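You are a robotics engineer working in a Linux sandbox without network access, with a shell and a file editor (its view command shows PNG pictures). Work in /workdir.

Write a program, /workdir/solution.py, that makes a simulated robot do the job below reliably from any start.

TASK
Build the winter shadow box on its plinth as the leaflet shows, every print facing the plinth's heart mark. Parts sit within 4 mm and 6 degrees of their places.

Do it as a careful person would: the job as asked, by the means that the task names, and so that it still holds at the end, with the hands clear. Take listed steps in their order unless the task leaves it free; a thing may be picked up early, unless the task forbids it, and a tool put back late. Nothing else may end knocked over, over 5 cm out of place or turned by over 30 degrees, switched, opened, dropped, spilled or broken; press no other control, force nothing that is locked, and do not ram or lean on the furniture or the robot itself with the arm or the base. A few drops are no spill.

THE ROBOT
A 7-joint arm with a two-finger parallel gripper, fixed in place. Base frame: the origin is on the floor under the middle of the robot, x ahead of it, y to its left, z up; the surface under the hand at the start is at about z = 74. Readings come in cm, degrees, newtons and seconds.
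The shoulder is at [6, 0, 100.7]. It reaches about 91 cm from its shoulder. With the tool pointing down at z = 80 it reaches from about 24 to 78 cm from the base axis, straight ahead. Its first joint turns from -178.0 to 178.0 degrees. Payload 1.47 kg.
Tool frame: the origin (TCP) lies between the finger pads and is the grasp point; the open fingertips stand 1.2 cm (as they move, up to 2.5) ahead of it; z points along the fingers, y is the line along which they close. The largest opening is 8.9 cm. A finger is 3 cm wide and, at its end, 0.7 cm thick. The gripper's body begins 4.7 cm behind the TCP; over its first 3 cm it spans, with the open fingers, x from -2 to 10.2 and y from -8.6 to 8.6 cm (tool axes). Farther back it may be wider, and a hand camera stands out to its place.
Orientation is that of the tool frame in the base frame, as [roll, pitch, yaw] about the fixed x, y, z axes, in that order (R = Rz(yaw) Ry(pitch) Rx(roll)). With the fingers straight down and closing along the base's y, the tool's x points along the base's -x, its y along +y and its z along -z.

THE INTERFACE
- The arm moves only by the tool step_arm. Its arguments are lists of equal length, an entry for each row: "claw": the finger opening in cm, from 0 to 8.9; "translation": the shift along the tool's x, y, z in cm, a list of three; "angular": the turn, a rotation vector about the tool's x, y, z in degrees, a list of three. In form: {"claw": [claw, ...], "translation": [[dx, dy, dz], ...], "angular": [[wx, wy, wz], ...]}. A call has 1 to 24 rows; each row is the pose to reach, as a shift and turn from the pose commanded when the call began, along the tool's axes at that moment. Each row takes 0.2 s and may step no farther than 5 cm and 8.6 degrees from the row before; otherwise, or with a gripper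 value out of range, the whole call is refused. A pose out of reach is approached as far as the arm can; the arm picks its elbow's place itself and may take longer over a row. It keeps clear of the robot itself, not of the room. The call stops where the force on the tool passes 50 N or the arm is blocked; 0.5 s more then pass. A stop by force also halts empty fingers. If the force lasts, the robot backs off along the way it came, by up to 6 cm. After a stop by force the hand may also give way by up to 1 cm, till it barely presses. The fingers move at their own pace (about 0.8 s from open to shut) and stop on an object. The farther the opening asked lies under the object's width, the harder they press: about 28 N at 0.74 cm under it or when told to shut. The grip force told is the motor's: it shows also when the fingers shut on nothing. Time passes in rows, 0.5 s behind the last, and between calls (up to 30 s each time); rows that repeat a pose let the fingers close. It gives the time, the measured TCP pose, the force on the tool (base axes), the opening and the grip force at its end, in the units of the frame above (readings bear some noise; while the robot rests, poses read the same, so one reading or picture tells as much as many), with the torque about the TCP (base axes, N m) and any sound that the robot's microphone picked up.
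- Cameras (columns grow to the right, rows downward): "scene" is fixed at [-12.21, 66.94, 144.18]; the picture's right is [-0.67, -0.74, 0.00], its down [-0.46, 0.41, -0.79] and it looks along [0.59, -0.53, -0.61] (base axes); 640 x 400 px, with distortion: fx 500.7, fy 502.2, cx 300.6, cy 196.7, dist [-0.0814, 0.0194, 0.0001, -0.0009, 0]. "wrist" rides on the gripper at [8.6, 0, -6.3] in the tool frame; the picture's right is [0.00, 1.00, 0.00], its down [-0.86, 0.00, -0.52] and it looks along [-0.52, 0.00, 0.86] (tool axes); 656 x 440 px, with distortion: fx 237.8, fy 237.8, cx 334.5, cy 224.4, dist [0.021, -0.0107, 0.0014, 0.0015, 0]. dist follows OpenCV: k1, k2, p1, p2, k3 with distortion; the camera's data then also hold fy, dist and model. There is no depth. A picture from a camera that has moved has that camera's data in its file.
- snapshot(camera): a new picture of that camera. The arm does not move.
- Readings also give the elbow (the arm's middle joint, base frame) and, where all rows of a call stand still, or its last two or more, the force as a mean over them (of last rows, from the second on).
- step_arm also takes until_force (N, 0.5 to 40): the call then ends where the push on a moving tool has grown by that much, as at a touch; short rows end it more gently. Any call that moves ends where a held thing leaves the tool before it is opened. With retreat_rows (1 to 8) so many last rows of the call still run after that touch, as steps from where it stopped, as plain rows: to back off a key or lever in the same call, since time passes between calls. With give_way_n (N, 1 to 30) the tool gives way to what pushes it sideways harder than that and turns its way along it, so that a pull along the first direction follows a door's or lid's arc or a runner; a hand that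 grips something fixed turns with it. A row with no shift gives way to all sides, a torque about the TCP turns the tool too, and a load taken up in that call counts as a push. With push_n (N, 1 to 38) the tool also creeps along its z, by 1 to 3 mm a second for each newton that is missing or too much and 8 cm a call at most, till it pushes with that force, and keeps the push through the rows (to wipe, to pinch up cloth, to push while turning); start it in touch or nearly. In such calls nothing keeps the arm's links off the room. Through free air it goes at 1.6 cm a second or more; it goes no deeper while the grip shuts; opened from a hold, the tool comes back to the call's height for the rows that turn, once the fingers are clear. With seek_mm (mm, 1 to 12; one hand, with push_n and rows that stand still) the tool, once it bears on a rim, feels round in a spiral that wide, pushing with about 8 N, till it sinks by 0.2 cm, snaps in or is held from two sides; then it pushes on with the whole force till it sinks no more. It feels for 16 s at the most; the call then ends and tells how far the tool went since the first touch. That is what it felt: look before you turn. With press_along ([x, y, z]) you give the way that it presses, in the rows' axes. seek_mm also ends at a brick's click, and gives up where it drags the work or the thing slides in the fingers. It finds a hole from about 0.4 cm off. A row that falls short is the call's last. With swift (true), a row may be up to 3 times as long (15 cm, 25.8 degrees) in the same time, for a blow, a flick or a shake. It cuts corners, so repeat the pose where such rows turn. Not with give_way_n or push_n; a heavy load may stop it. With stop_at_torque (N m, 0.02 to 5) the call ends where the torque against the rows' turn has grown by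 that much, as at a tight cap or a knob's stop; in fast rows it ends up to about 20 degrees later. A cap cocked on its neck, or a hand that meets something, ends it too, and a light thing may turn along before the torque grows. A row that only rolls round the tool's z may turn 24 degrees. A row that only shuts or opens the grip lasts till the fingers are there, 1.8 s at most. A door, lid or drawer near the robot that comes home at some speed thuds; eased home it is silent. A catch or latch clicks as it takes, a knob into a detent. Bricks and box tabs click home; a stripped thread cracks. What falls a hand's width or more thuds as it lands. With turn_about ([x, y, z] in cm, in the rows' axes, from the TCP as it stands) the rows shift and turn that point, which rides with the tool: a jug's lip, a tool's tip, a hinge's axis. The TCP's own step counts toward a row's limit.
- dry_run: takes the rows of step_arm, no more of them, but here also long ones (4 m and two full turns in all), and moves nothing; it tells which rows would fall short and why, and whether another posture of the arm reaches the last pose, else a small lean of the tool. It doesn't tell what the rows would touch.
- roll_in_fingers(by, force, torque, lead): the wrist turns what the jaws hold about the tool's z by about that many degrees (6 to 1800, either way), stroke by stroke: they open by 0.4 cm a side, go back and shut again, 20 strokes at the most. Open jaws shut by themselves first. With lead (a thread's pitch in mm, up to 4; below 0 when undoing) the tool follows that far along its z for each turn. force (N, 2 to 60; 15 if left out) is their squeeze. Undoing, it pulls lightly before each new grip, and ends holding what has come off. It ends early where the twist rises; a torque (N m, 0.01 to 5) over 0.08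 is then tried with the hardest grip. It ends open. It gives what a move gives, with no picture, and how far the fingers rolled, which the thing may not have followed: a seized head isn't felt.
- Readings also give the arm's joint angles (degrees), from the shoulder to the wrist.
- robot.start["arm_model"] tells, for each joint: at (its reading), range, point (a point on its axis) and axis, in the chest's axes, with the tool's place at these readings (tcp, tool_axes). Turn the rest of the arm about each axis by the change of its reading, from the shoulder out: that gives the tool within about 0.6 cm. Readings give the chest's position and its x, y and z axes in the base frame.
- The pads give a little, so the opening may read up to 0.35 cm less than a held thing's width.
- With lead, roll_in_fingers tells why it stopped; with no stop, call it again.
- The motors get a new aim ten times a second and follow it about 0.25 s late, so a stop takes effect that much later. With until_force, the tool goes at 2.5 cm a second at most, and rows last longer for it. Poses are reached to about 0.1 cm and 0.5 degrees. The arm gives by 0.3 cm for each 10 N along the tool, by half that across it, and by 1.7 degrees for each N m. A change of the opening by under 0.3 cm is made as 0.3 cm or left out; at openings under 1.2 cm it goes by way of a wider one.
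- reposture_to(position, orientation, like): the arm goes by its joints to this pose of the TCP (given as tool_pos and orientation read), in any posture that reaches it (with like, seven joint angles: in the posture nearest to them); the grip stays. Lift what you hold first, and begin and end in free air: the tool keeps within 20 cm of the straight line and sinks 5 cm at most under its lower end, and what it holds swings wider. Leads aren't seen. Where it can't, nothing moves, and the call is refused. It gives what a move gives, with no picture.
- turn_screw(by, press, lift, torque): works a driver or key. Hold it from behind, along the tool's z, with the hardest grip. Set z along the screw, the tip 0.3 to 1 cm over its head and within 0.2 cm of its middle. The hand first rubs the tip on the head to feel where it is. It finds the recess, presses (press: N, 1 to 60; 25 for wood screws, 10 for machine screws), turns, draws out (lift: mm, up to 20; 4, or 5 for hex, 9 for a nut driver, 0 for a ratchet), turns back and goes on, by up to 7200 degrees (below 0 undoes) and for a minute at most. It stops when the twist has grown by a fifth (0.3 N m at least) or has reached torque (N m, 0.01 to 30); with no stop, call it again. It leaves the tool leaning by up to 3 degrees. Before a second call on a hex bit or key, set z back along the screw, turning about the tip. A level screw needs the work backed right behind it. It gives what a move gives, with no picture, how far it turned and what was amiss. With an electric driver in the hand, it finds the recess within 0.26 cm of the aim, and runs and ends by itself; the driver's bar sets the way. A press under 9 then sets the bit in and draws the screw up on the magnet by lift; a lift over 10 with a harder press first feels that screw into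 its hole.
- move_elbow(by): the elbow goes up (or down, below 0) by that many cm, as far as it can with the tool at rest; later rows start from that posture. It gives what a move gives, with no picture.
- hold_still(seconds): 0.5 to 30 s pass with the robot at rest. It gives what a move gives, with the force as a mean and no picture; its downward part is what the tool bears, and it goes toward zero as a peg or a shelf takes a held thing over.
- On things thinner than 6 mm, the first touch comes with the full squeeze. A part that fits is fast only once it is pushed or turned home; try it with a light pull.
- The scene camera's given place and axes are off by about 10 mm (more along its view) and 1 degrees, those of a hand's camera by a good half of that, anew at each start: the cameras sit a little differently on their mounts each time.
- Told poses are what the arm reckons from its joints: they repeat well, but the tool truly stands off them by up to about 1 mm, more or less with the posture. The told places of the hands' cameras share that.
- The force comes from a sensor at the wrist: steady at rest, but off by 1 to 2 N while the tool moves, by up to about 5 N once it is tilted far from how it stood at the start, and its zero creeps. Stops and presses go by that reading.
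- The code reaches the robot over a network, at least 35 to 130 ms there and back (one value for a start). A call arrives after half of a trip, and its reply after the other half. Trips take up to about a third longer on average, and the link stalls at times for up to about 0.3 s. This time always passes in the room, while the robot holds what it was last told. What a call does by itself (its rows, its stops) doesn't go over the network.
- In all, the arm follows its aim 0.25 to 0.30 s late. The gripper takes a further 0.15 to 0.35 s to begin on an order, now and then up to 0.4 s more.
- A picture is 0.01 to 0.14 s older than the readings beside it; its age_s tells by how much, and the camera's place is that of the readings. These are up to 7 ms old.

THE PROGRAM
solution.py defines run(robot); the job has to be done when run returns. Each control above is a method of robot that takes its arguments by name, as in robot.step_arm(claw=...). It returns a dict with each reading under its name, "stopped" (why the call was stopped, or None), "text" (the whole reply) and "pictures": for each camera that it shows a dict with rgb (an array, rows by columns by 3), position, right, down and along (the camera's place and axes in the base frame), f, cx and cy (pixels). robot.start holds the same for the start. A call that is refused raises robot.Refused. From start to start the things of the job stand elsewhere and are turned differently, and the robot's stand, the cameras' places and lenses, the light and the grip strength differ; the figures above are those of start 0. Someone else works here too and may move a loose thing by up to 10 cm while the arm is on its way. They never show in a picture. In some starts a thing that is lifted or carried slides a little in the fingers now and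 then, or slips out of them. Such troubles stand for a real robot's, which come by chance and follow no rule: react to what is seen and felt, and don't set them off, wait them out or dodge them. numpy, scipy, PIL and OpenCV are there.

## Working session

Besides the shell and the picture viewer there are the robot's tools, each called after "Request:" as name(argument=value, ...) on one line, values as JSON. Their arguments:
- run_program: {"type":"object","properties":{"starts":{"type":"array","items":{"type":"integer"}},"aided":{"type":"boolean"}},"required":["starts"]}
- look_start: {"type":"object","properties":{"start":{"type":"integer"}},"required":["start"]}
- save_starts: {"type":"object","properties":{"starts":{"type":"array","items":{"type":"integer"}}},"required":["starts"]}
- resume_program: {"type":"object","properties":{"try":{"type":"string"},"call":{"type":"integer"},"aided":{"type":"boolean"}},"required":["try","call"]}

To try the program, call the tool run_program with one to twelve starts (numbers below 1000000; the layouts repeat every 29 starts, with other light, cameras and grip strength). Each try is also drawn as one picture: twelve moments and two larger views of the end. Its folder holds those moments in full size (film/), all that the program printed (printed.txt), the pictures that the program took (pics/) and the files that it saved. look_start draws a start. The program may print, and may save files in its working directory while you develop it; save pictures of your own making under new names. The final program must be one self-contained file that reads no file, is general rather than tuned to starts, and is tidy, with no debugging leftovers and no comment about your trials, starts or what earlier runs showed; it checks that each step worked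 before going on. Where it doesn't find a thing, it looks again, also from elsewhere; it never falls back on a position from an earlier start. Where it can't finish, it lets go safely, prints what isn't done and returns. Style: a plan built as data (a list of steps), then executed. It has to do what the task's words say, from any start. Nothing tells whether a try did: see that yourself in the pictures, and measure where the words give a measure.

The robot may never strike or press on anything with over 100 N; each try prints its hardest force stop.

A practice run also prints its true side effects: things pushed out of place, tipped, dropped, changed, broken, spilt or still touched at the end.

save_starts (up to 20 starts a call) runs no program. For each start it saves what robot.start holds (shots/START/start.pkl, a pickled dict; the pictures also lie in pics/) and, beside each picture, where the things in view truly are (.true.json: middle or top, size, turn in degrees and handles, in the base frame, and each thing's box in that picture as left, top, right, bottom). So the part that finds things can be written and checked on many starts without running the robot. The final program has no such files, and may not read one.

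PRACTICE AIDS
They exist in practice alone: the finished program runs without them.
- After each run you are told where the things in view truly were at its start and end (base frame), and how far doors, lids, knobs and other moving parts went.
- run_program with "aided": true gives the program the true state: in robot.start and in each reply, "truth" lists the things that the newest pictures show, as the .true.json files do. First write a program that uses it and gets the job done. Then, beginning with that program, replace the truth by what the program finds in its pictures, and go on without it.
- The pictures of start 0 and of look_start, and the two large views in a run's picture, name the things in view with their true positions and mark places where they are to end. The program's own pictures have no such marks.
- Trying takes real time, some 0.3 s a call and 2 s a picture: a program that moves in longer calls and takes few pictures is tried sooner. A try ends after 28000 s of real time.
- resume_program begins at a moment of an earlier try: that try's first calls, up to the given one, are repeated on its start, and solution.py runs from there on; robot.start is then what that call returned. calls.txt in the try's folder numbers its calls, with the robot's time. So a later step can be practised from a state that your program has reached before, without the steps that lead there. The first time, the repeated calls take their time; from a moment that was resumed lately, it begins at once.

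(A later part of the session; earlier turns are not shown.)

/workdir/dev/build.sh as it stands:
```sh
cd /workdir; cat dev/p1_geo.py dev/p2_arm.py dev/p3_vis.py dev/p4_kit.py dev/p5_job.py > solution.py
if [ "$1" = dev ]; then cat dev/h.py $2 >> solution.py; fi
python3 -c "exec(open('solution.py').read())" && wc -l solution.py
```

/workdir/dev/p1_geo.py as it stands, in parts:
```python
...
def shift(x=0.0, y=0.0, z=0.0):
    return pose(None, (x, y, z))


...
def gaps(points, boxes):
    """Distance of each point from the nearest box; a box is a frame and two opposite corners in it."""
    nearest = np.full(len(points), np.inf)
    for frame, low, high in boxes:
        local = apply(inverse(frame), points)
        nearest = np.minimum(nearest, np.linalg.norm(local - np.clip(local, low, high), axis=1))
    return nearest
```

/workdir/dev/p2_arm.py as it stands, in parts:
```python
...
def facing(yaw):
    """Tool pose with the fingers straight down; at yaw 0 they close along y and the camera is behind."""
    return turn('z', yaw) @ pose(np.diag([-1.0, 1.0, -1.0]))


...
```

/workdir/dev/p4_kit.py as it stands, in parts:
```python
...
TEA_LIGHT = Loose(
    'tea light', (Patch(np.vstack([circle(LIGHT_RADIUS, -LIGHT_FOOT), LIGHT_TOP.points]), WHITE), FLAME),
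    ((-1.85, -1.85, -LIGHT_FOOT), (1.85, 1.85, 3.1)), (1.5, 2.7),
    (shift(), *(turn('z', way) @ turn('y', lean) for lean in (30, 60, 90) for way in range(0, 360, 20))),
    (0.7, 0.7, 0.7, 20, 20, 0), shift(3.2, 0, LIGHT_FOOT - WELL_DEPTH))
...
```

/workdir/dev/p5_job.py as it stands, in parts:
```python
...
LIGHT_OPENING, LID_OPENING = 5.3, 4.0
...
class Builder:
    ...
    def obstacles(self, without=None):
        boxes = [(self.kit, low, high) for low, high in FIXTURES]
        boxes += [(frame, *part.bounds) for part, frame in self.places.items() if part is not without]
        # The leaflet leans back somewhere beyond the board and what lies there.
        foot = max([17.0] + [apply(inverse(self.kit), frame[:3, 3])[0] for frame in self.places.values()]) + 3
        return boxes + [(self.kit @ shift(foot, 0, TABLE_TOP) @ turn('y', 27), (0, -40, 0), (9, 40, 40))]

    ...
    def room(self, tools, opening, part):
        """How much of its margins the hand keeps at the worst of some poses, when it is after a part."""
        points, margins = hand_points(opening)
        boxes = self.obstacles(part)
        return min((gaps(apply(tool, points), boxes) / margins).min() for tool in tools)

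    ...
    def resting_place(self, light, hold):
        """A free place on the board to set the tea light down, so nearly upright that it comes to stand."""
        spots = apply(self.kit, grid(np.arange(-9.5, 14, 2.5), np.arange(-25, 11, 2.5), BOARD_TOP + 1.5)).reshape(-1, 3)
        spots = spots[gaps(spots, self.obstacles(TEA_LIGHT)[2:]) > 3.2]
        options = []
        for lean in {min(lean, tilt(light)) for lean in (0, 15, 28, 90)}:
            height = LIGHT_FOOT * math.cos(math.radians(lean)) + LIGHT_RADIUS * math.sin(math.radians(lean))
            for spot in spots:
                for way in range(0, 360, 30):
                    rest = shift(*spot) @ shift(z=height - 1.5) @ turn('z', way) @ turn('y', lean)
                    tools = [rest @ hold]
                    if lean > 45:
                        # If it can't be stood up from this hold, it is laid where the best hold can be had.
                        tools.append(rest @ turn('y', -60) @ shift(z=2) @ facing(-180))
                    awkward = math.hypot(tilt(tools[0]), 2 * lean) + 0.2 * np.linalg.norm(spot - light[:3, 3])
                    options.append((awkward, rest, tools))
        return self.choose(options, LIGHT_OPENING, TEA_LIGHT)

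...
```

View /workdir/runs/018_start49/film.png

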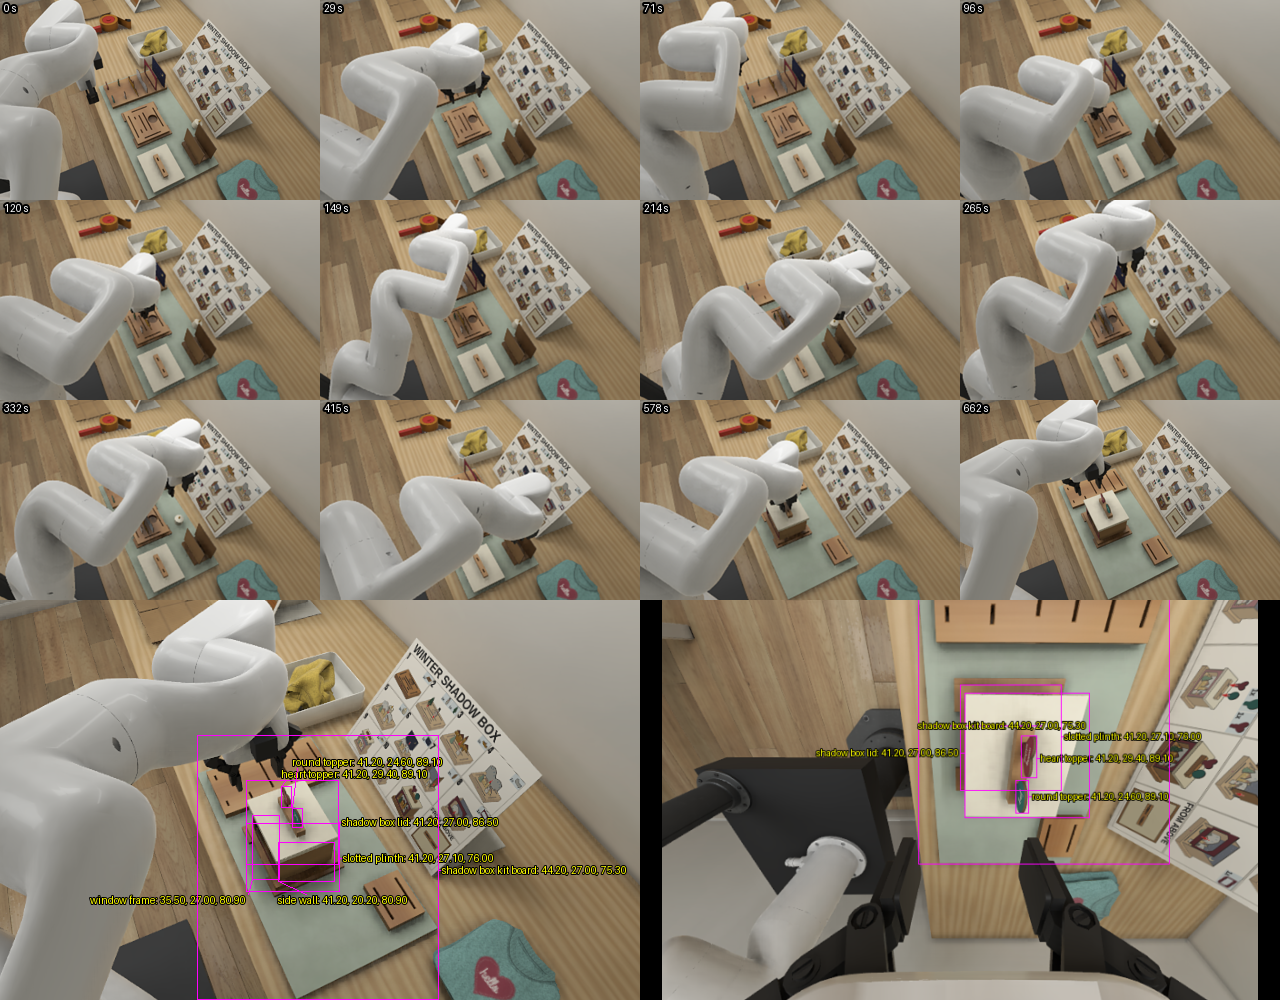

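```bash
cd /workdir && ls runs/018_start49; sed -n '128,137p;160,168p;192,199p' runs/018_start49/calls.txt | cut -c1-260; grep -h "took tea" runs/01[5-7]*/out.txt | cut -c1-150; grep -n -B3 -A2 "left the tool" runs/01[56]_start43/out.txt | cut -c1-220
```

```text
calls.txt
film
film.png
log.pkl
out.txt
pics
printed.txt
solution.py
128 202.2 s step_arm
129 202.2 s snapshot
130 205.9 s step_arm
131 208.1 s step_arm
132 208.2 s snapshot
133 209.8 s step_arm
134 209.9 s snapshot
135 212.2 s step_arm
136 212.3 s snapshot
137 213.5 s step_arm
160 243.6 s snapshot
161 247.3 s step_arm
162 249.4 s step_arm
163 249.5 s snapshot
164 251.1 s step_arm
165 251.2 s snapshot
166 252.5 s step_arm
167 252.6 s snapshot
168 253.6 s step_arm
192 289.0 s step_arm
193 291.2 s step_arm
194 291.2 s snapshot
195 292.9 s step_arm
196 293.0 s snapshot
197 298.4 s step_arm
198 298.5 s snapshot
199 303.5 s step_arm
[119] took tea light 3.67 yaw -180 pitch 0 [38.6, 14.4, -7.8, 127.3, 3.0, 38.5, 29.0]
[118] took tea light 3.67 yaw -182 pitch 30 [69.3, -23.3, -2.3, 173.4, -60.0, 33.8, 121.7]
[147] took tea light 3.71 yaw -120 pitch 0 [34.7, 16.2, -7.8, 124.5, 3.3, 39.4, -35.5]
[121] took tea light 3.72 yaw 1 pitch 0 [21.3, 27.4, -5.4, 110.0, 3.5, 42.7, -167.7]
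[201] took tea light 3.68 yaw -251 pitch 0 [50.9, 25.3, -18.7, 112.6, 11.4, 44.0, 97.1]
[257] took tea light 3.68 yaw -254 pitch 30 [47.3, 27.1, -13.2, 111.5, -27.2, 55.7, 127.3]
[286] took tea light 3.72 yaw -90 pitch 0 [34.6, 14.6, -8.7, 127.2, 3.4, 38.5, -66.8]
[118] took tea light 3.72 yaw -180 pitch 0 [28.1, 28.9, -5.4, 104.9, 3.8, 46.3, 20.7]
[119] took tea light 3.71 yaw -120 pitch 0 [25.6, 30.8, -3.8, 101.5, 2.7, 47.7, -39.5]
[119] took tea light 3.71 yaw -15 pitch 0 [22.1, 48.5, 14.8, 72.8, -12.6, 60.2, -126.7]
[125] took tea light 3.72 yaw -165 pitch 30 [-30.6, -20.1, 82.8, 166.3, -6.2, -7.2, 47.4]
[180] took tea light 3.72 yaw -165 pitch 30 [-3.5, -4.4, 42.2, 155.6, -88.6, 9.2, 110.9]
[207] took tea light 3.72 yaw -165 pitch 30 [-30.8, -19.3, 85.3, 166.7, 5.1, -7.7, 37.9]
[235] took tea light 3.72 yaw -90 pitch 0 [22.9, -13.8, -15.8, 160.3, -6.6, 33.1, -77.0]
[118] took tea light 3.68 yaw -178 pitch 30 [51.5, 26.7, -29.2, 129.0, -26.8, -0.1, 53.1]
[149] took tea light 3.68 yaw -180 pitch 15 [36.1, 11.6, -7.8, 136.9, -17.8, 19.2, 45.4]
[180] took tea light 3.68 yaw -89 pitch 15 [39.2, 20.2, -9.3, 118.7, -13.1, 49.5, -51.4]
[208] took tea light 3.68 yaw -240 pitch 0 [44.1, 18.7, -16.0, 121.6, 7.9, 40.5, 83.0]
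[124] took tea light 3.73 yaw -30 pitch 15 [50.5, -27.1, -70.0, 160.4, -67.2, 30.3, -110.9]
[152] took tea light 3.73 yaw -30 pitch 0 [67.5, -31.7, -77.1, 153.0, -46.6, 45.2, -120.6]
[138] took tea light 3.67 yaw -255 pitch 15 [40.9, 46.9, -24.8, 79.5, 38.4, 60.2, 77.7]
[168] took tea light 3.67 yaw -255 pitch 0 [39.1, 47.3, -18.1, 75.6, 15.6, 59.4, 93.5]
36-[118]   pose tea light 3 [-11.11   9.09  -0.54] 1.7 0 0.54 | battery tea light [-10.97   9.09   0.35] tilt 0 yaw -162.0
37-[122]   match [0.05 0.02 0.   0.   0.   0.  ] 0.61 | battery tea light [-10.97   9.09   0.35] tilt 0 yaw -162.0
38-[125] took tea light 3.72 yaw -165 pitch 30 [-30.6, -20.1, 82.8, 166.3, -6.2, -7.2, 47.4]
39:[126] STOP step_arm stopped in row 6: the held thing left the tool; the commanded pose is now the measured one [-12.     8.36  15.92] [0.6, 0.9, 0.5] 2.79
40-[126] TEXT ['heard: thud']
41:[126] TROUBLE carry the arm stopped: stopped in row 6: the held thing left the tool; the commanded pose is now the measured one
42-[127] let_go False [-12.     8.36  15.92] | battery tea light [-10.77   9.19   0.35] tilt 0 yaw -150.0
43-[139]   pose tea light 4 [ -5.16 -31.17  -0.15] 29.5 180 0.15 | shadow box lid [ -4.73 -26.34  -0.55] tilt 6 yaw -140.0
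--
52-[173]   pose tea light 3 [-10.83   9.18  -0.5 ] 1.7 0 0.54 | battery tea light [-10.77   9.19   0.35] tilt 0 yaw -150.0
53-[177]   match [0.04 0.03 0.   0.   0.   0.  ] 0.62 | battery tea light [-10.77   9.19   0.35] tilt 0 yaw -150.0
54-[180] took tea light 3.72 yaw -165 pitch 30 [-3.5, -4.4, 42.2, 155.6, -88.6, 9.2, 110.9]
55:[181] STOP step_arm stopped in row 7: the held thing left the tool; the commanded pose is now the measured one [-11.6    5.83  15.96] [0.6, 0.2, 0.5] 2.64
56-[181] TEXT ['heard: thud']
57:[181] TROUBLE carry the arm stopped: stopped in row 7: the held thing left the tool; the commanded pose is now the measured one
58-[182] let_go False [-11.6    5.83  15.96] | battery tea light [-10.78   8.79   0.35] tilt 0 yaw -164.0
59-[194]   pose tea light 4 [ -5.29 -31.4   -0.44] 31.0 180 0.15 | shadow box lid [ -4.73 -26.34  -0.55] tilt 6 yaw -140.0
```

Request:
run_program(starts=[58,60,61,62,65,66,68,70,71,75,77,79], aided=true)

```text
start 58: the program ran to its end; ended at 563 s after 352 calls; force stops 0; side effects: none; picture: runs/019_start58/film.png
truly, at the start (base frame, cm): night sky panel middle [51.7, 36.5, 80.5], turned -90.0 degrees; snowy hills panel middle [43.2, 36.5, 78.9], turned -90.0 degrees; village panel middle [38.7, 36.5, 78.7], turned -90.0 degrees; fir tree middle [33.2, 40.5, 78.2], turned -90.0 degrees; snowman middle [33.2, 32.5, 78.0], turned -90.0 degrees; side wall middle [46.7, -2.5, 80.5], turned -90.0 degrees; side wall middle [51.7, -2.5, 80.5], turned -90.0 degrees; window frame middle [47.5, 36.5, 80.5], turned -90.0 degrees; heart topper middle [27.7, 40.5, 77.8], turned -90.0 degrees; round topper middle [27.7, 32.5, 77.8], turned -90.0 degrees; battery tea light middle [48.3, 12.3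, 77.3], turned 78.0 degrees; shadow box lid middle [34.2, -6.6, 76.4], turned 38.0 degrees; folded teal t-shirt middle [58.2, -23.4, 77.0], turned -89.0 degrees; folded teal t-shirt middle [58.8, -22.8, 75.0], turned -91.0 degrees; slotted plinth middle [36.2, 17.0, 76.0], turned -90.0 degrees; shadow box kit board middle [39.2, 17.0, 75.3], turned -90.0 degrees
truly, at the end (base frame, cm): side wall middle [36.2, 23.8, 80.9], turned -180.0 degrees; side wall middle [36.2, 10.3, 80.9], turned -180.0 degrees; window frame middle [30.6, 17.0, 80.9], turned -90.0 degrees; heart topper middle [36.2, 19.6, 89.1], turned -90.0 degrees; round topper middle [36.2, 14.8, 89.1], turned -90.0 degrees; shadow box lid middle [36.2, 17.2, 86.5], turned 90.0 degrees; slotted plinth middle [36.2, 17.0, 76.0], turned -90.0 degrees; shadow box kit board middle [39.2, 17.0, 75.3], turned -90.0 degrees; shadow box leaflet middle [69.2, 24.5, 87.3], turned -93.0 degrees
put the lid on: the lid has moved
The shadow box is built.

start 60: the program ran to its end; ended at 538 s after 330 calls; force stops 0; side effects: none; picture: runs/019_start60/film.png
truly, at the start (base frame, cm): night sky panel middle [56.7, 31.5, 80.5], turned -90.0 degrees; snowy hills panel middle [48.2, 31.5, 78.9], turned -90.0 degrees; village panel middle [43.7, 31.5, 78.7], turned -90.0 degrees; fir tree middle [38.2, 35.5, 78.2], turned -90.0 degrees; snowman middle [38.2, 27.5, 78.0], turned -90.0 degrees; side wall middle [51.7, -7.5, 80.5], turned -90.0 degrees; side wall middle [56.7, -7.5, 80.5], turned -90.0 degrees; window frame middle [52.5, 31.5, 80.5], turned -90.0 degrees; heart topper middle [32.7, 35.5, 77.8], turned -90.0 degrees; round topper middle [32.7, 27.5, 77.8],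 turned -90.0 degrees; battery tea light middle [57.2, 11.1, 77.3], turned 126.0 degrees; shadow box lid middle [40.0, -7.4, 76.4], turned 30.0 degrees; folded teal t-shirt middle [63.2, -28.4, 77.0], turned -89.0 degrees; folded teal t-shirt middle [63.8, -27.8, 75.0], turned -91.0 degrees; slotted plinth middle [41.2, 12.0, 76.0], turned -90.0 degrees; shadow box leaflet middle [75.9, 9.4, 87.3], turned -96.0 degrees
truly, at the end (base frame, cm): side wall middle [41.2, 18.7, 80.9], turned -180.0 degrees; window frame middle [35.6, 11.9, 80.9], turned -90.0 degrees; heart topper middle [41.3, 14.4, 89.1], turned -89.0 degrees; round topper middle [41.4, 9.6, 89.1], turned -89.0 degrees; shadow box lid middle [41.3, 12.0, 86.5], turned 91.0 degrees; slotted plinth middle [41.2, 12.0, 76.0], turned -90.0 degrees; shadow box kit board middle [44.2, 12.0, 75.3], turned -90.0 degrees
The shadow box is built.

start 61: the program ran to its end; ended at 548 s after 357 calls; force stops 0; side effects: none; picture: runs/019_start61/film.png
truly, at the start (base frame, cm): night sky panel middle [51.7, 41.5, 80.5], turned -90.0 degrees; snowy hills panel middle [43.2, 41.5, 78.9], turned -90.0 degrees; village panel middle [38.7, 41.5, 78.7], turned -90.0 degrees; fir tree middle [33.2, 45.5, 78.2], turned -90.0 degrees; snowman middle [33.2, 37.5, 78.0], turned -90.0 degrees; side wall middle [46.7, 2.5, 80.5], turned -90.0 degrees; side wall middle [51.7, 2.5, 80.5], turned -90.0 degrees; window frame middle [47.5, 41.5, 80.5], turned -90.0 degrees; heart topper middle [27.7, 45.5, 77.8], turned -90.0 degrees; round topper middle [27.7, 37.5, 77.8], turned -90.0 degrees; battery tea light middle [51.1, 20.2, 77.3], turned 60.0 degrees; shadow box lid middle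 [35.6, 0.8, 76.4], turned -56.0 degrees; shadow box kit board middle [39.2, 22.0, 75.3], turned -90.0 degrees; slotted plinth middle [36.2, 22.0, 76.0], turned -90.0 degrees; shadow box leaflet middle [66.0, 23.0, 87.3], turned -91.0 degrees; yellow t-shirt middle [61.3, 63.3, 77.7], its own corners (two of the hem, then the upper outer ends) [[62.8, 58.5, 74.5], [56.8, 60.2, 74.6], [52.6, 63.1, 74.5], [62.6, 66.8, 74.6]], the middle of its top edge [56.8, 61.5, 79.1], 18% lying open
truly, at the end (base frame, cm): side wall middle [36.2, 28.8, 80.9], turned 180.0 degrees; side wall middle [36.2, 15.3, 80.9], turned 180.0 degrees; window frame middle [30.5, 22.0, 80.9], turned -90.0 degrees; heart topper middle [36.2, 24.5, 89.1], turned -91.0 degrees; round topper middle [36.1, 19.7, 89.1], turned -90.0 degrees; shadow box lid middle [36.1, 22.1, 86.5], turned -90.0 degrees; slotted plinth middle [36.2, 22.0, 76.0], turned -90.0 degrees; shadow box kit board middle [39.2, 22.0, 75.3], turned -90.0 degrees; shadow box leaflet middle [66.0, 23.0, 87.3], turned -91.0 degrees
put the lid on: the arm stopped: stopped in row 5: the held thing left the tool; the commanded pose is now the measured one
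The shadow box is built.

start 62: the program ran to its end; ended at 510 s after 326 calls; force stops 0; side effects: none; picture: runs/019_start62/film.png
truly, at the start (base frame, cm): night sky panel middle [51.7, 41.5, 80.5], turned -90.0 degrees; snowy hills panel middle [43.2, 41.5, 78.9], turned -90.0 degrees; village panel middle [38.7, 41.5, 78.7], turned -90.0 degrees; fir tree middle [33.2, 45.5, 78.2], turned -90.0 degrees; snowman middle [33.2, 37.5, 78.0], turned -90.0 degrees; side wall middle [46.7, 2.5, 80.5], turned -90.0 degrees; side wall middle [51.7, 2.5, 80.5], turned -90.0 degrees; window frame middle [47.5, 41.5, 80.5], turned -90.0 degrees; heart topper middle [27.7, 45.5, 77.8], turned -90.0 degrees; round topper middle [27.7, 37.5, 77.8], turned -90.0 degrees; battery tea light middle [47.8, 15.4, 77.3], turned 175.0 degrees; shadow box lid middle [34.4, -2.4, 76.4], turned 33.0 degrees; shadow box kit board middle [39.2, 22.0, 75.3], turned -90.0 degrees; slotted plinth middle [36.2, 22.0, 76.0], turned -90.0 degrees; shadow box leaflet middle [73.0, 16.4, 87.3], turned -90.0 degrees; yellow t-shirt middle [61.4, 63.3, 77.7], its own corners (two of the hem, then the upper outer ends) [[62.8, 58.4, 74.5], [56.8, 60.2, 74.6], [52.7, 63.1, 74.5], [62.7, 66.8, 74.6]], the middle of its top edge [56.8, 61.5, 79.1], 18% lying open
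truly, at the end (base frame, cm): side wall middle [36.1, 28.8, 80.9], turned -180.0 degrees; side wall middle [36.2, 15.2, 80.9], turned -180.0 degrees; window frame middle [30.6, 22.0, 80.9], turned -90.0 degrees; heart topper middle [36.1, 24.5, 89.1], turned -90.0 degrees; round topper middle [36.2, 19.7, 89.1], turned -90.0 degrees; shadow box lid middle [36.2, 22.1, 86.5], turned 90.0 degrees; slotted plinth middle [36.1, 22.0, 76.0], turned -90.0 degrees; shadow box kit board middle [39.2, 22.0, 75.3], turned -90.0 degrees
The shadow box is built.

start 65: the program ran to its end; ended at 525 s after 328 calls; force stops 0; side effects: none; picture: runs/019_start65/film.png
truly, at the start (base frame, cm): night sky panel middle [61.7, 36.5, 80.5], turned -90.0 degrees; snowy hills panel middle [53.2, 36.5, 78.9], turned -90.0 degrees; village panel middle [48.7, 36.5, 78.7], turned -90.0 degrees; fir tree middle [43.2, 40.5, 78.2], turned -90.0 degrees; snowman middle [43.2, 32.5, 78.0], turned -90.0 degrees; side wall middle [56.7, -2.5, 80.5], turned -90.0 degrees; side wall middle [61.7, -2.5, 80.5], turned -90.0 degrees; window frame middle [57.5, 36.5, 80.5], turned -90.0 degrees; heart topper middle [37.7, 40.5, 77.8], turned -90.0 degrees; round topper middle [37.7, 32.5, 77.8], turned -90.0 degrees; battery tea light middle [62.9, 23.6, 77.3], turned -35.0 degrees; shadow box lid middle [47.6, -1.9, 76.4], turned -102.0 degrees; slotted plinth middle [46.2, 17.0, 76.0], turned -90.0 degrees; shadow box kit board middle [49.2, 17.0, 75.3], turned -90.0 degrees
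truly, at the end (base frame, cm): snowman middle [42.7, 13.6, 78.4], turned -90.0 degrees; side wall middle [46.2, 23.8, 80.9], turned 180.0 degrees; side wall middle [46.2, 10.3, 80.9], turned 180.0 degrees; window frame middle [40.6, 17.0, 80.9], turned -90.0 degrees; heart topper middle [46.3, 19.4, 89.1], turned -90.0 degrees; round topper middle [46.4, 14.6, 89.1], turned -90.0 degrees; shadow box lid middle [46.3, 17.0, 86.6], turned -90.0 degrees; slotted plinth middle [46.2, 17.0, 76.0], turned -90.0 degrees; shadow box kit board middle [49.2, 17.0, 75.3], turned -90.0 degrees; shadow box leaflet middle [79.3, 22.1, 87.3], turned -86.0 degrees
The shadow box is built.

start 66: the program ran to its end; ended at 509 s after 326 calls; force stops 0; side effects: none; picture: runs/019_start66/film.png
truly, at the start (base frame, cm): night sky panel middle [61.7, 46.5, 80.5], turned -90.0 degrees; snowy hills panel middle [53.2, 46.5, 78.9], turned -90.0 degrees; village panel middle [48.7, 46.5, 78.7], turned -90.0 degrees; fir tree middle [43.2, 50.5, 78.2], turned -90.0 degrees; snowman middle [43.2, 42.5, 78.0], turned -90.0 degrees; side wall middle [56.7, 7.5, 80.5], turned -90.0 degrees; side wall middle [61.7, 7.5, 80.5], turned -90.0 degrees; window frame middle [57.5, 46.5, 80.5], turned -90.0 degrees; heart topper middle [37.7, 50.5, 77.8], turned -90.0 degrees; round topper middle [37.7, 42.5, 77.8], turned -90.0 degrees; battery tea light middle [63.2, 24.1, 77.3], turned 178.0 degrees; shadow box lid middle [42.1, 4.0, 76.4], turned 93.0 degrees; slotted plinth middle [46.2, 27.0, 76.0], turned -90.0 degrees; shadow box kit board middle [49.2, 27.0, 75.3], turned -90.0 degrees
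truly, at the end (base frame, cm): side wall middle [46.1, 33.8, 80.9], turned 180.0 degrees; side wall middle [46.2, 20.3, 80.9], turned -180.0 degrees; window frame middle [40.6, 27.0, 80.9], turned -90.0 degrees; heart topper middle [46.3, 29.5, 89.1], turned -90.0 degrees; round topper middle [46.3, 24.7, 89.1], turned -90.0 degrees; shadow box lid middle [46.3, 27.1, 86.5], turned 90.0 degrees; slotted plinth middle [46.1, 27.0, 76.0], turned -90.0 degrees; shadow box kit board middle [49.2, 27.0, 75.3], turned -90.0 degrees; shadow box leaflet middle [79.0, 32.4, 87.3], turned -89.0 degrees
The shadow box is built.

start 68: the program ran to its end; ended at 520 s after 327 calls; force stops 0; side effects: none; picture: runs/019_start68/film.png
truly, at the start (base frame, cm): night sky panel middle [56.7, 31.5, 80.5], turned -90.0 degrees; snowy hills panel middle [48.2, 31.5, 78.9], turned -90.0 degrees; village panel middle [43.7, 31.5, 78.7], turned -90.0 degrees; fir tree middle [38.2, 35.5, 78.2], turned -90.0 degrees; snowman middle [38.2, 27.5, 78.0], turned -90.0 degrees; side wall middle [51.7, -7.5, 80.5], turned -90.0 degrees; side wall middle [56.7, -7.5, 80.5], turned -90.0 degrees; window frame middle [52.5, 31.5, 80.5], turned -90.0 degrees; heart topper middle [32.7, 35.5, 77.8], turned -90.0 degrees; round topper middle [32.7, 27.5, 77.8], turned -90.0 degrees; battery tea light middle [58.2, 2.8, 77.3], turned -173.0 degrees; shadow box lid middle [36.5, -9.0, 76.4], turned -61.0 degrees; slotted plinth middle [41.2, 12.0, 76.0], turned -90.0 degrees; shadow box kit board middle [44.2, 12.0, 75.3], turned -90.0 degrees
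truly, at the end (base frame, cm): side wall middle [41.2, 18.7, 80.9], turned -180.0 degrees; window frame middle [35.6, 12.0, 80.9], turned -90.0 degrees; heart topper middle [41.3, 14.6, 89.1], turned -90.0 degrees; round topper middle [41.3, 9.7, 89.1], turned -90.0 degrees; shadow box lid middle [41.3, 12.1, 86.5], turned -90.0 degrees; slotted plinth middle [41.2, 12.0, 76.0], turned -90.0 degrees; shadow box kit board middle [44.2, 12.0, 75.3], turned -90.0 degrees; shadow box leaflet middle [72.7, 14.4, 87.3], turned -93.0 degrees
The shadow box is built.

start 70: the program ran to its end; ended at 531 s after 328 calls; force stops 0; side effects: none; picture: runs/019_start70/film.png
truly, at the start (base frame, cm): night sky panel middle [56.7, 36.5, 80.5], turned -90.0 degrees; snowy hills panel middle [48.2, 36.5, 78.9], turned -90.0 degrees; village panel middle [43.7, 36.5, 78.7], turned -90.0 degrees; fir tree middle [38.2, 40.5, 78.2], turned -90.0 degrees; snowman middle [38.2, 32.5, 78.0], turned -90.0 degrees; side wall middle [51.7, -2.5, 80.5], turned -90.0 degrees; side wall middle [56.7, -2.5, 80.5], turned -90.0 degrees; window frame middle [52.5, 36.5, 80.5], turned -90.0 degrees; heart topper middle [32.7, 40.5, 77.8], turned -90.0 degrees; round topper middle [32.7, 32.5, 77.8], turned -90.0 degrees; battery tea light middle [58.0, 18.9, 77.3], turned 137.0 degrees; shadow box lid middle [35.9, -10.6, 76.4], turned -109.0 degrees
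truly, at the end (base frame, cm): side wall middle [41.2, 23.8, 80.9], turned -180.0 degrees; side wall middle [41.2, 10.3, 80.9], turned -180.0 degrees; window frame middle [35.6, 17.0, 80.9], turned -90.0 degrees; heart topper middle [41.2, 19.4, 89.1], turned -90.0 degrees; round topper middle [41.3, 14.6, 89.1], turned -90.0 degrees; shadow box lid middle [41.2, 17.1, 86.5], turned -90.0 degrees; slotted plinth middle [41.2, 17.0, 76.0], turned -90.0 degrees; shadow box kit board middle [44.2, 17.0, 75.3], turned -90.0 degrees
The shadow box is built.

start 71: the program ran to its end; ended at 509 s after 326 calls; force stops 0; side effects: none; picture: runs/019_start71/film.png
truly, at the start (base frame, cm): night sky panel middle [51.7, 51.5, 80.5], turned -90.0 degrees; snowy hills panel middle [43.2, 51.5, 78.9], turned -90.0 degrees; village panel middle [38.7, 51.5, 78.7], turned -90.0 degrees; fir tree middle [33.2, 55.5, 78.2], turned -90.0 degrees; snowman middle [33.2, 47.5, 78.0], turned -90.0 degrees; side wall middle [46.7, 12.5, 80.5], turned -90.0 degrees; side wall middle [51.7, 12.5, 80.5], turned -90.0 degrees; window frame middle [47.5, 51.5, 80.5], turned -90.0 degrees; heart topper middle [27.7, 55.5, 77.8], turned -90.0 degrees; round topper middle [27.7, 47.5, 77.8], turned -90.0 degrees; battery tea light middle [48.1, 34.4, 77.3], turned 139.0 degrees; shadow box lid middle [30.9, 9.3, 76.4], turned -135.0 degrees; slotted plinth middle [36.2, 32.0, 76.0], turned -90.0 degrees; shadow box kit board middle [39.2, 32.0, 75.3], turned -90.0 degrees; shadow box leaflet middle [73.1, 30.1, 87.3], turned -74.0 degrees
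truly, at the end (base frame, cm): snowman middle [32.7, 28.6, 78.4], turned -90.0 degrees; side wall middle [36.1, 38.8, 80.9], turned 180.0 degrees; side wall middle [36.1, 25.3, 80.9], turned -180.0 degrees; window frame middle [30.6, 32.0, 80.9], turned -90.0 degrees; heart topper middle [36.2, 34.6, 89.1], turned -90.0 degrees; round topper middle [36.2, 29.8, 89.1], turned -89.0 degrees; shadow box lid middle [36.2, 32.2, 86.5], turned -90.0 degrees; slotted plinth middle [36.2, 32.0, 76.0], turned -90.0 degrees; shadow box kit board middle [39.2, 32.0, 75.3], turned -90.0 degrees
The shadow box is built.

start 75: the program ran to its end; ended at 1312 s after 956 calls; force stops 0; side effects: none; picture: runs/019_start75/film.png
truly, at the start (base frame, cm): night sky panel middle [51.7, 46.5, 80.5], turned -90.0 degrees; snowy hills panel middle [43.2, 46.5, 78.9], turned -90.0 degrees; village panel middle [38.7, 46.5, 78.7], turned -90.0 degrees; fir tree middle [33.2, 50.5, 78.2], turned -90.0 degrees; snowman middle [33.2, 42.5, 78.0], turned -90.0 degrees; side wall middle [46.7, 7.5, 80.5], turned -90.0 degrees; side wall middle [51.7, 7.5, 80.5], turned -90.0 degrees; window frame middle [47.5, 46.5, 80.5], turned -90.0 degrees; heart topper middle [27.7, 50.5, 77.8], turned -90.0 degrees; round topper middle [27.7, 42.5, 77.8], turned -90.0 degrees; battery tea light middle [48.1, 17.6, 77.3], turned 157.0 degrees; shadow box lid middle [29.4, 5.4, 76.4], turned 170.0 degrees; slotted plinth middle [36.2, 27.0, 76.0], turned -90.0 degrees; shadow box kit board middle [39.2, 27.0, 75.3], turned -90.0 degrees; shadow box leaflet middle [69.2, 23.9, 87.3], turned -91.0 degrees
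truly, at the end (base frame, cm): night sky panel middle [51.7, 46.5, 80.5], turned -90.0 degrees; snowy hills panel middle [36.8, 27.0, 79.3], turned -90.0 degrees; village panel middle [34.8, 27.0, 79.1], turned -90.0 degrees; fir tree middle [32.8, 30.4, 78.6], turned -90.0 degrees; snowman middle [32.8, 23.6, 78.4], turned -89.0 degrees; side wall middle [46.7, 7.5, 80.5], turned -90.0 degrees; side wall middle [51.7, 7.5, 80.5], turned -90.0 degrees; window frame middle [47.5, 46.5, 80.5], turned -90.0 degrees; heart topper middle [27.7, 50.5, 77.8], turned -90.0 degrees; round topper middle [27.7, 42.5, 77.8], turned -90.0 degrees; battery tea light middle [49.2, 17.1, 77.3], turned -144.0 degrees; shadow box lid middle [29.4, 5.4, 76.4], turned 170.0 degrees; slotted plinth middle [36.2, 27.0, 76.0], turned -90.0 degrees; shadow box kit board middle [39.2, 27.0, 75.3], turned -90.0 degrees; shadow box leaflet middle [69.2, 23.9, 87.3], turned -91.0 degrees
set the tea light in its well: the tea light does not come to stand
set the tea light in its well: the tea light does not come to stand
set the tea light in its well: the tea light does not come to stand
set the tea light in its well: the tea light does not come to stand
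set the tea light in its well: the tea light does not come to stand
set the tea light in its well: the tea light does not come to stand
Not done: set the tea light in its well; set the night sky in its slot; set the left wall in its slot; set the right wall in its slot; set the window frame in its slot; put the lid on; set the heart topper in its slot; set the round topper in its slot; take the hand away

start 77: the program ran to its end; ended at 520 s after 325 calls; force stops 0; side effects: none; picture: runs/019_start77/film.png
truly, at the start (base frame, cm): night sky panel middle [51.7, 41.5, 80.5], turned -90.0 degrees; snowy hills panel middle [43.2, 41.5, 78.9], turned -90.0 degrees; village panel middle [38.7, 41.5, 78.7], turned -90.0 degrees; fir tree middle [33.2, 45.5, 78.2], turned -90.0 degrees; snowman middle [33.2, 37.5, 78.0], turned -90.0 degrees; side wall middle [46.7, 2.5, 80.5], turned -90.0 degrees; side wall middle [51.7, 2.5, 80.5], turned -90.0 degrees; window frame middle [47.5, 41.5, 80.5], turned -90.0 degrees; heart topper middle [27.7, 45.5, 77.8], turned -90.0 degrees; round topper middle [27.7, 37.5, 77.8], turned -90.0 degrees; battery tea light middle [50.1, 26.6, 77.3], turned 66.0 degrees; shadow box lid middle [28.9, 3.2, 76.4], turned 12.0 degrees; slotted plinth middle [36.2, 22.0, 76.0], turned -90.0 degrees; shadow box kit board middle [39.2, 22.0, 75.3], turned -90.0 degrees; shadow box leaflet middle [72.0, 20.4, 87.3], turned -89.0 degrees
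truly, at the end (base frame, cm): village panel middle [34.7, 22.0, 79.1], turned -90.0 degrees; fir tree middle [32.8, 25.4, 78.6], turned -90.0 degrees; snowman middle [32.7, 18.6, 78.4], turned -90.0 degrees; side wall middle [36.2, 28.7, 80.9], turned 180.0 degrees; side wall middle [36.2, 15.2, 80.9], turned 180.0 degrees; window frame middle [30.5, 22.0, 80.9], turned -90.0 degrees; heart topper middle [36.1, 24.4, 89.1], turned -90.0 degrees; round topper middle [36.1, 19.6, 89.1], turned -90.0 degrees; shadow box lid middle [36.1, 22.0, 86.5], turned 90.0 degrees; slotted plinth middle [36.1, 22.0, 76.0], turned -90.0 degrees; shadow box kit board middle [39.2, 22.0, 75.3], turned -90.0 degrees
The shadow box is built.

start 79: the program ran to its end; ended at 558 s after 339 calls; force stops 0; side effects: none; picture: runs/019_start79/film.png
truly, at the start (base frame, cm): night sky panel middle [61.7, 41.5, 80.5], turned -90.0 degrees; snowy hills panel middle [53.2, 41.5, 78.9], turned -90.0 degrees; village panel middle [48.7, 41.5, 78.7], turned -90.0 degrees; fir tree middle [43.2, 45.5, 78.2], turned -90.0 degrees; snowman middle [43.2, 37.5, 78.0], turned -90.0 degrees; side wall middle [56.7, 2.5, 80.5], turned -90.0 degrees; side wall middle [61.7, 2.5, 80.5], turned -90.0 degrees; window frame middle [57.5, 41.5, 80.5], turned -90.0 degrees; heart topper middle [37.7, 45.5, 77.8], turned -90.0 degrees; round topper middle [37.7, 37.5, 77.8], turned -90.0 degrees; battery tea light middle [34.9, 15.1, 77.3], turned -75.0 degrees; shadow box lid middle [40.6, -4.6, 76.4], turned 106.0 degrees; slotted plinth middle [46.2, 22.0, 76.0], turned -90.0 degrees; folded teal t-shirt middle [68.2, -18.4, 77.0], turned -89.0 degrees; shadow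 box kit board middle [49.2, 22.0, 75.3], turned -90.0 degrees; folded teal t-shirt middle [68.8, -17.8, 75.0], turned -91.0 degrees
truly, at the end (base frame, cm): snowman middle [42.7, 18.7, 78.4], turned -90.0 degrees; side wall middle [46.2, 28.8, 80.9], turned -180.0 degrees; side wall middle [46.2, 15.3, 80.9], turned 180.0 degrees; window frame middle [40.6, 22.1, 80.9], turned -90.0 degrees; heart topper middle [46.3, 24.5, 89.1], turned -90.0 degrees; round topper middle [46.3, 19.8, 89.1], turned -90.0 degrees; shadow box lid middle [46.3, 22.2, 86.5], turned 90.0 degrees; slotted plinth middle [46.2, 22.1, 76.0], turned -90.0 degrees; shadow box kit board middle [49.2, 22.0, 75.3], turned -90.0 degrees
The shadow box is built.
```

```bash
cd /workdir && python3 dev/sum.py 019
```

```text
## runs/019_start58 0 plinth [36.14 16.97 77.06 -0.01  0.    0.22] 0.97 [ 0.3
   snowy [109] match [ 0.01 -0.04 0.27 0. 0.05 0. ] 0.57 | snowy hills panel [0.66 0.02 2.24] tilt 0 yaw -90.0
   lid [264] TROUBLE take the lid has moved
   lid [265] let_go False [ -2.13 -23.69 6. ] | shadow box lid [ -2.81 -19.36 -0.66] tilt 0 yaw 38.0
## runs/019_start60 2 plinth [41.24 11.99 77.03 -0.    0.    0.19] 1.0 [ 0.34
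   village [77] SLIDE carry 5 [0.01 0.03 0.44] tilt 1 dt 1.7 4.8 0.28
   village [79] set_down [-0.7 0. 0. ] 0 hold [-0. -0.3 5.22] yaw -90 pitch 0 slid 0.47
   right [207] SLIDE carry 5 [-0.03 -0.05 0.27] tilt 0 dt 1.7 6.6 0.28
   lid [271] SLIDE carry 5 [ 0.01 -0.04 0.59] tilt 0 dt 1.7 5.2 1.8
## runs/019_start61 3 plinth [36.18 22.01 76.98 -0.    0.   -0.04] 1.0 [ 0.11
   lid [269] STOP step_arm stopped in row 5: the held thing left the tool; the commanded pose is now the measured one [ -0.58 -20.9 15.87] [-1.0, 0.6, -0.6] 1.01
   lid [269] TROUBLE carry the arm stopped: stopped in row 5: the held thing left the tool; the commanded pose is now the measured one
   lid [270] let_go False [ -0.58 -20.9 15.87] | shadow box lid [ -0.37 -21.41 -0.58] tilt 0 yaw -55.0
## runs/019_start62 4 plinth [36.14 22.01 76.97  0.01  0.    0.07] 1.0 [-0.01
## runs/019_start65 7 plinth [46.16 17.03 77.02  0.    0.   -0.12] 0.99 [ 0.0
## runs/019_start66 8 plinth [46.17 27.04 76.98  0.    0.    0.12] 1.0 [-0.2 
## runs/019_start68 10 plinth [41.18 12.   76.94 -0.    0.    0.14] 0.99 [-0. 
## runs/019_start70 12 plinth [41.17 17.05 77.03  0.    0.    0.04] 1.0 [-0.39
## runs/019_start71 13 plinth [36.19 32.07 77.05 -0.    0.    0.02] 1.0 [ 0.48
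   right [197] match [ 0.01 -0.05 0.28 0. 0.97 0. ] 0.54 | side wall [ 15.5 -19.58 3.45] tilt 0 yaw -90.0
## runs/019_start75 17 plinth [36.24 26.99 76.95  0.   -0.   -0.13] 1.0 [-0.23
   tea [249] let_go False [-0.07 -0.03 17.95] | snowy hills panel [0.56 0.01 2.35] tilt 0 yaw -90.0
   tea [390] let_go False [-0.01 0.06 17.91] | snowy hills panel [0.56 0.01 2.35] tilt 0 yaw -90.0
   tea [531] let_go False [ 0. 0.05 18.04] | snowy hills panel [0.56 0.01 2.35] tilt 0 yaw -90.0
   tea [672] let_go False [-0.06 -0.02 18. ] | snowy hills panel [0.56 0.01 2.35] tilt 0 yaw -90.0
   tea [813] let_go False [-0.05 -0.05 17.99] | snowy hills panel [0.56 0.01 2.35] tilt 0 yaw -90.0
   tea [954] let_go False [-0.05 -0.04 17.92] | snowy hills panel [0.56 0.01 2.35] tilt 0 yaw -90.0
## runs/019_start77 19 plinth [36.16 22.05 76.94  0.    0.   -0.1 ] 0.99 [ 0.2
## runs/019_start79 21 plinth [46.24 22.18 76.93  0.01 -0.   -0.12] 1.0 [ 0.24
   tea [137] SLIDE carry 5 [-0.1 0.15 0.41] tilt 0 dt 1.7 8.7 3.69
   night [161] SLIDE carry 6 [ 0. -0.08 0.71] tilt 0 dt 1.8 4.9 0.27
   night [163] set_down [6.4 0. 0. ] 0 hold [ 0. -0.34 9.66] yaw -90 pitch 8 slid 0.63
   left [184] SLIDE carry 5 [ 0.08 0.27 -0.01] tilt 0 dt 1.7 6.6 0.27
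```

```bash
cd /workdir && grep -A26 "tea light in its" runs/019_start75/out.txt | head -30 | cut -c1-200
```

```text
[110] == set the tea light in its well 181.1
[122]   pose lid 3 [ -6.73 -21.68  -0.7 ] 1.0 80 0.45 | shadow box lid [ -6.79 -21.61  -0.55] tilt 0 yaw 170.0
[122]   pose tea light 3 [11.93 -9.48 -0.34] 4.2 0 0.38 | battery tea light [11.88 -9.37  0.35] tilt 0 yaw 157.0
[128]   pose tea light 3 [11.98 -9.46 -0.58] 2.5 0 0.53 | battery tea light [11.88 -9.37  0.35] tilt 0 yaw 157.0
[132]   match [0.01 0.   0.   0.   0.   0.  ] 0.65 | battery tea light [11.88 -9.37  0.35] tilt 0 yaw 157.0
[137] took tea light 3.72 yaw -60 pitch 15 [31.1, 12.7, -3.2, 131.2, -23.5, 37.9, -73.2]
[141]   set_down [ 13.  -10.   -0.6] 0 hold [-0.22  0.38  2.2 ] yaw -90 pitch 15
[156]   pose lid 3 [ -6.76 -21.7   -0.71] 1.1 80 0.64 | shadow box lid [ -6.79 -21.61  -0.55] tilt 0 yaw 170.0
[156]   pose tea light 3 [13.11 -9.87 -0.4 ] 2.1 0 0.39 | battery tea light [13.08 -9.77  0.35] tilt 0 yaw 127.0
[162]   pose tea light 3 [13.15 -9.9  -0.62] 2.7 0 0.53 | battery tea light [13.08 -9.77  0.35] tilt 0 yaw 127.0
[166]   match [-0.14 -0.02  0.    0.    0.    0.  ] 0.6 | battery tea light [13.08 -9.77  0.35] tilt 0 yaw 127.0
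[171] took tea light 3.72 yaw -120 pitch 15 [33.0, 22.0, -8.2, 115.1, -6.5, 55.8, -30.7]
[175]   set_down [ 13.  -10.   -0.6] 0 hold [0.22 0.38 2.13] yaw -90 pitch 15
[190]   pose lid 3 [ -6.72 -21.68  -0.7 ] 1.1 80 0.63 | shadow box lid [ -6.79 -21.61  -0.55] tilt 0 yaw 170.0
[190]   pose tea light 3 [ 13.05 -10.07  -0.44] 3.2 0 0.4 | battery tea light [12.98 -9.97  0.35] tilt 0 yaw 156.0
[196]   pose tea light 3 [ 13.07 -10.04  -0.57] 2.4 0 0.53 | battery tea light [12.98 -9.97  0.35] tilt 0 yaw 156.0
[200]   match [-0.09  0.02  0.    0.    0.    0.  ] 0.58 | battery tea light [12.98 -9.97  0.35] tilt 0 yaw 156.0
[205] took tea light 3.72 yaw -108 pitch 15 [33.8, 20.3, -8.1, 118.1, -10.1, 52.6, -39.4]
[209]   set_down [ 13.  -10.   -0.6] 0 hold [0.14 0.42 2.12] yaw -108 pitch 15
[224]   pose lid 3 [ -6.74 -21.7   -0.72] 1.1 80 0.64 | shadow box lid [ -6.79 -21.61  -0.55] tilt 0 yaw 170.0
[224]   pose tea light 3 [ 13.03 -10.05  -0.44] 2.8 0 0.39 | battery tea light [12.98 -9.87  0.35] tilt 0 yaw 156.0
[230]   pose tea light 3 [ 13.05 -10.02  -0.58] 2.4 0 0.52 | battery tea light [12.98 -9.87  0.35] tilt 0 yaw 156.0
[234]   match [-0.07  0.    0.    0.    0.    0.  ] 0.63 | battery tea light [12.98 -9.87  0.35] tilt 0 yaw 156.0
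[239] took tea light 3.72 yaw -108 pitch 15 [33.7, 20.3, -8.0, 118.0, -9.9, 52.7, -39.2]
[243]   set_down [ 13.  -10.   -0.6] 0 hold [0.14 0.42 2.15] yaw -108 pitch 15
[249] let_go False [-0.07 -0.03 17.95] | snowy hills panel [0.56 0.01 2.35] tilt 0 yaw -90.0
[263]   pose lid 3 [ -6.75 -21.7   -0.71] 1.1 80 0.64 | shadow box lid [ -6.79 -21.61  -0.55] tilt 0 yaw 170.0
```

```bash
cd /workdir && python3 - <<'E'
s=open('dev/p5_job.py').read()
old="""        spots = spots[gaps(spots, self.obstacles(TEA_LIGHT)[2:]) > 3.2]
"""
new="""        spots = [spot for spot in spots[gaps(spots, self.obstacles(TEA_LIGHT)[2:]) > 3.2]
                 if any(self.room([shift(*spot) @ shift(z=1.6) @ facing(yaw)], LIGHT_OPENING, TEA_LIGHT) > 1.3
                        for yaw in (-90, -180, -270))]
"""
assert old in s
s=s.replace(old,new)
s=s.replace('''"""A free place on the board to set the tea light down, so nearly upright that it comes to stand."""''','''"""A pose on the board in which the tea light comes to stand, with room to take it from straight above."""''')
open('dev/p5_job.py','w').write(s)
E
bash dev/build.sh dev
```

```text
1133 solution.py
```

Request:
run_program(starts=[75], aided=true)

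```text
start 75: the program ran to its end; ended at 184 s after 141 calls; force stops 0; side effects: none; picture: runs/020_start75/film.png
truly, at the start (base frame, cm): night sky panel middle [51.7, 46.5, 80.5], turned -90.0 degrees; snowy hills panel middle [43.2, 46.5, 78.9], turned -90.0 degrees; village panel middle [38.7, 46.5, 78.7], turned -90.0 degrees; fir tree middle [33.2, 50.5, 78.2], turned -90.0 degrees; snowman middle [33.2, 42.5, 78.0], turned -90.0 degrees; side wall middle [46.7, 7.5, 80.5], turned -90.0 degrees; side wall middle [51.7, 7.5, 80.5], turned -90.0 degrees; window frame middle [47.5, 46.5, 80.5], turned -90.0 degrees; heart topper middle [27.7, 50.5, 77.8], turned -90.0 degrees; round topper middle [27.7, 42.5, 77.8], turned -90.0 degrees; battery tea light middle [48.1, 17.6, 77.3], turned 157.0 degrees; shadow box lid middle [29.4, 5.4, 76.4], turned 170.0 degrees; slotted plinth middle [36.2, 27.0, 76.0], turned -90.0 degrees; shadow box kit board middle [39.2, 27.0, 75.3], turned -90.0 degrees; shadow box leaflet middle [69.2, 23.9, 87.3], turned -91.0 degrees
truly, at the end (base frame, cm): night sky panel middle [51.7, 46.5, 80.5], turned -90.0 degrees; snowy hills panel middle [43.2, 46.5, 78.9], turned -90.0 degrees; village panel middle [38.7, 46.5, 78.7], turned -90.0 degrees; fir tree middle [32.5, 37.5, 75.2], turned 56.0 degrees; snowman middle [32.7, 23.6, 78.4], turned -90.0 degrees; side wall middle [46.7, 7.5, 80.5], turned -90.0 degrees; side wall middle [51.7, 7.5, 80.5], turned -90.0 degrees; window frame middle [47.5, 46.5, 80.5], turned -90.0 degrees; heart topper middle [27.7, 50.5, 77.8], turned -90.0 degrees; round topper middle [27.7, 42.5, 77.8], turned -90.0 degrees; battery tea light middle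 [48.1, 17.6, 77.3], turned 157.0 degrees; shadow box lid middle [29.4, 5.4, 76.4], turned 170.0 degrees; slotted plinth middle [36.2, 27.0, 76.0], turned -90.0 degrees; shadow box kit board middle [39.2, 27.0, 75.3], turned -90.0 degrees; shadow box leaflet middle [69.2, 23.9, 87.3], turned -91.0 degrees
set the fir tree in its slot: the arm stopped: stopped in row 7: the held thing left the tool; the commanded pose is now the measured one
set the fir tree in its slot: the fir tree is neither in the rack nor in its slot
set the fir tree in its slot: the fir tree is neither in the rack nor in its slot
set the fir tree in its slot: the fir tree is neither in the rack nor in its slot
set the fir tree in its slot: the fir tree is neither in the rack nor in its slot
set the fir tree in its slot: the fir tree is neither in the rack nor in its slot
Not done: set the fir tree in its slot; set the village in its slot; set the snowy hills in its slot; set the tea light in its well; set the night sky in its slot; set the left wall in its slot; set the right wall in its slot; set the window frame in its slot; put the lid on; set the heart topper in its slot; set the round topper in its slot; take the hand away
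```

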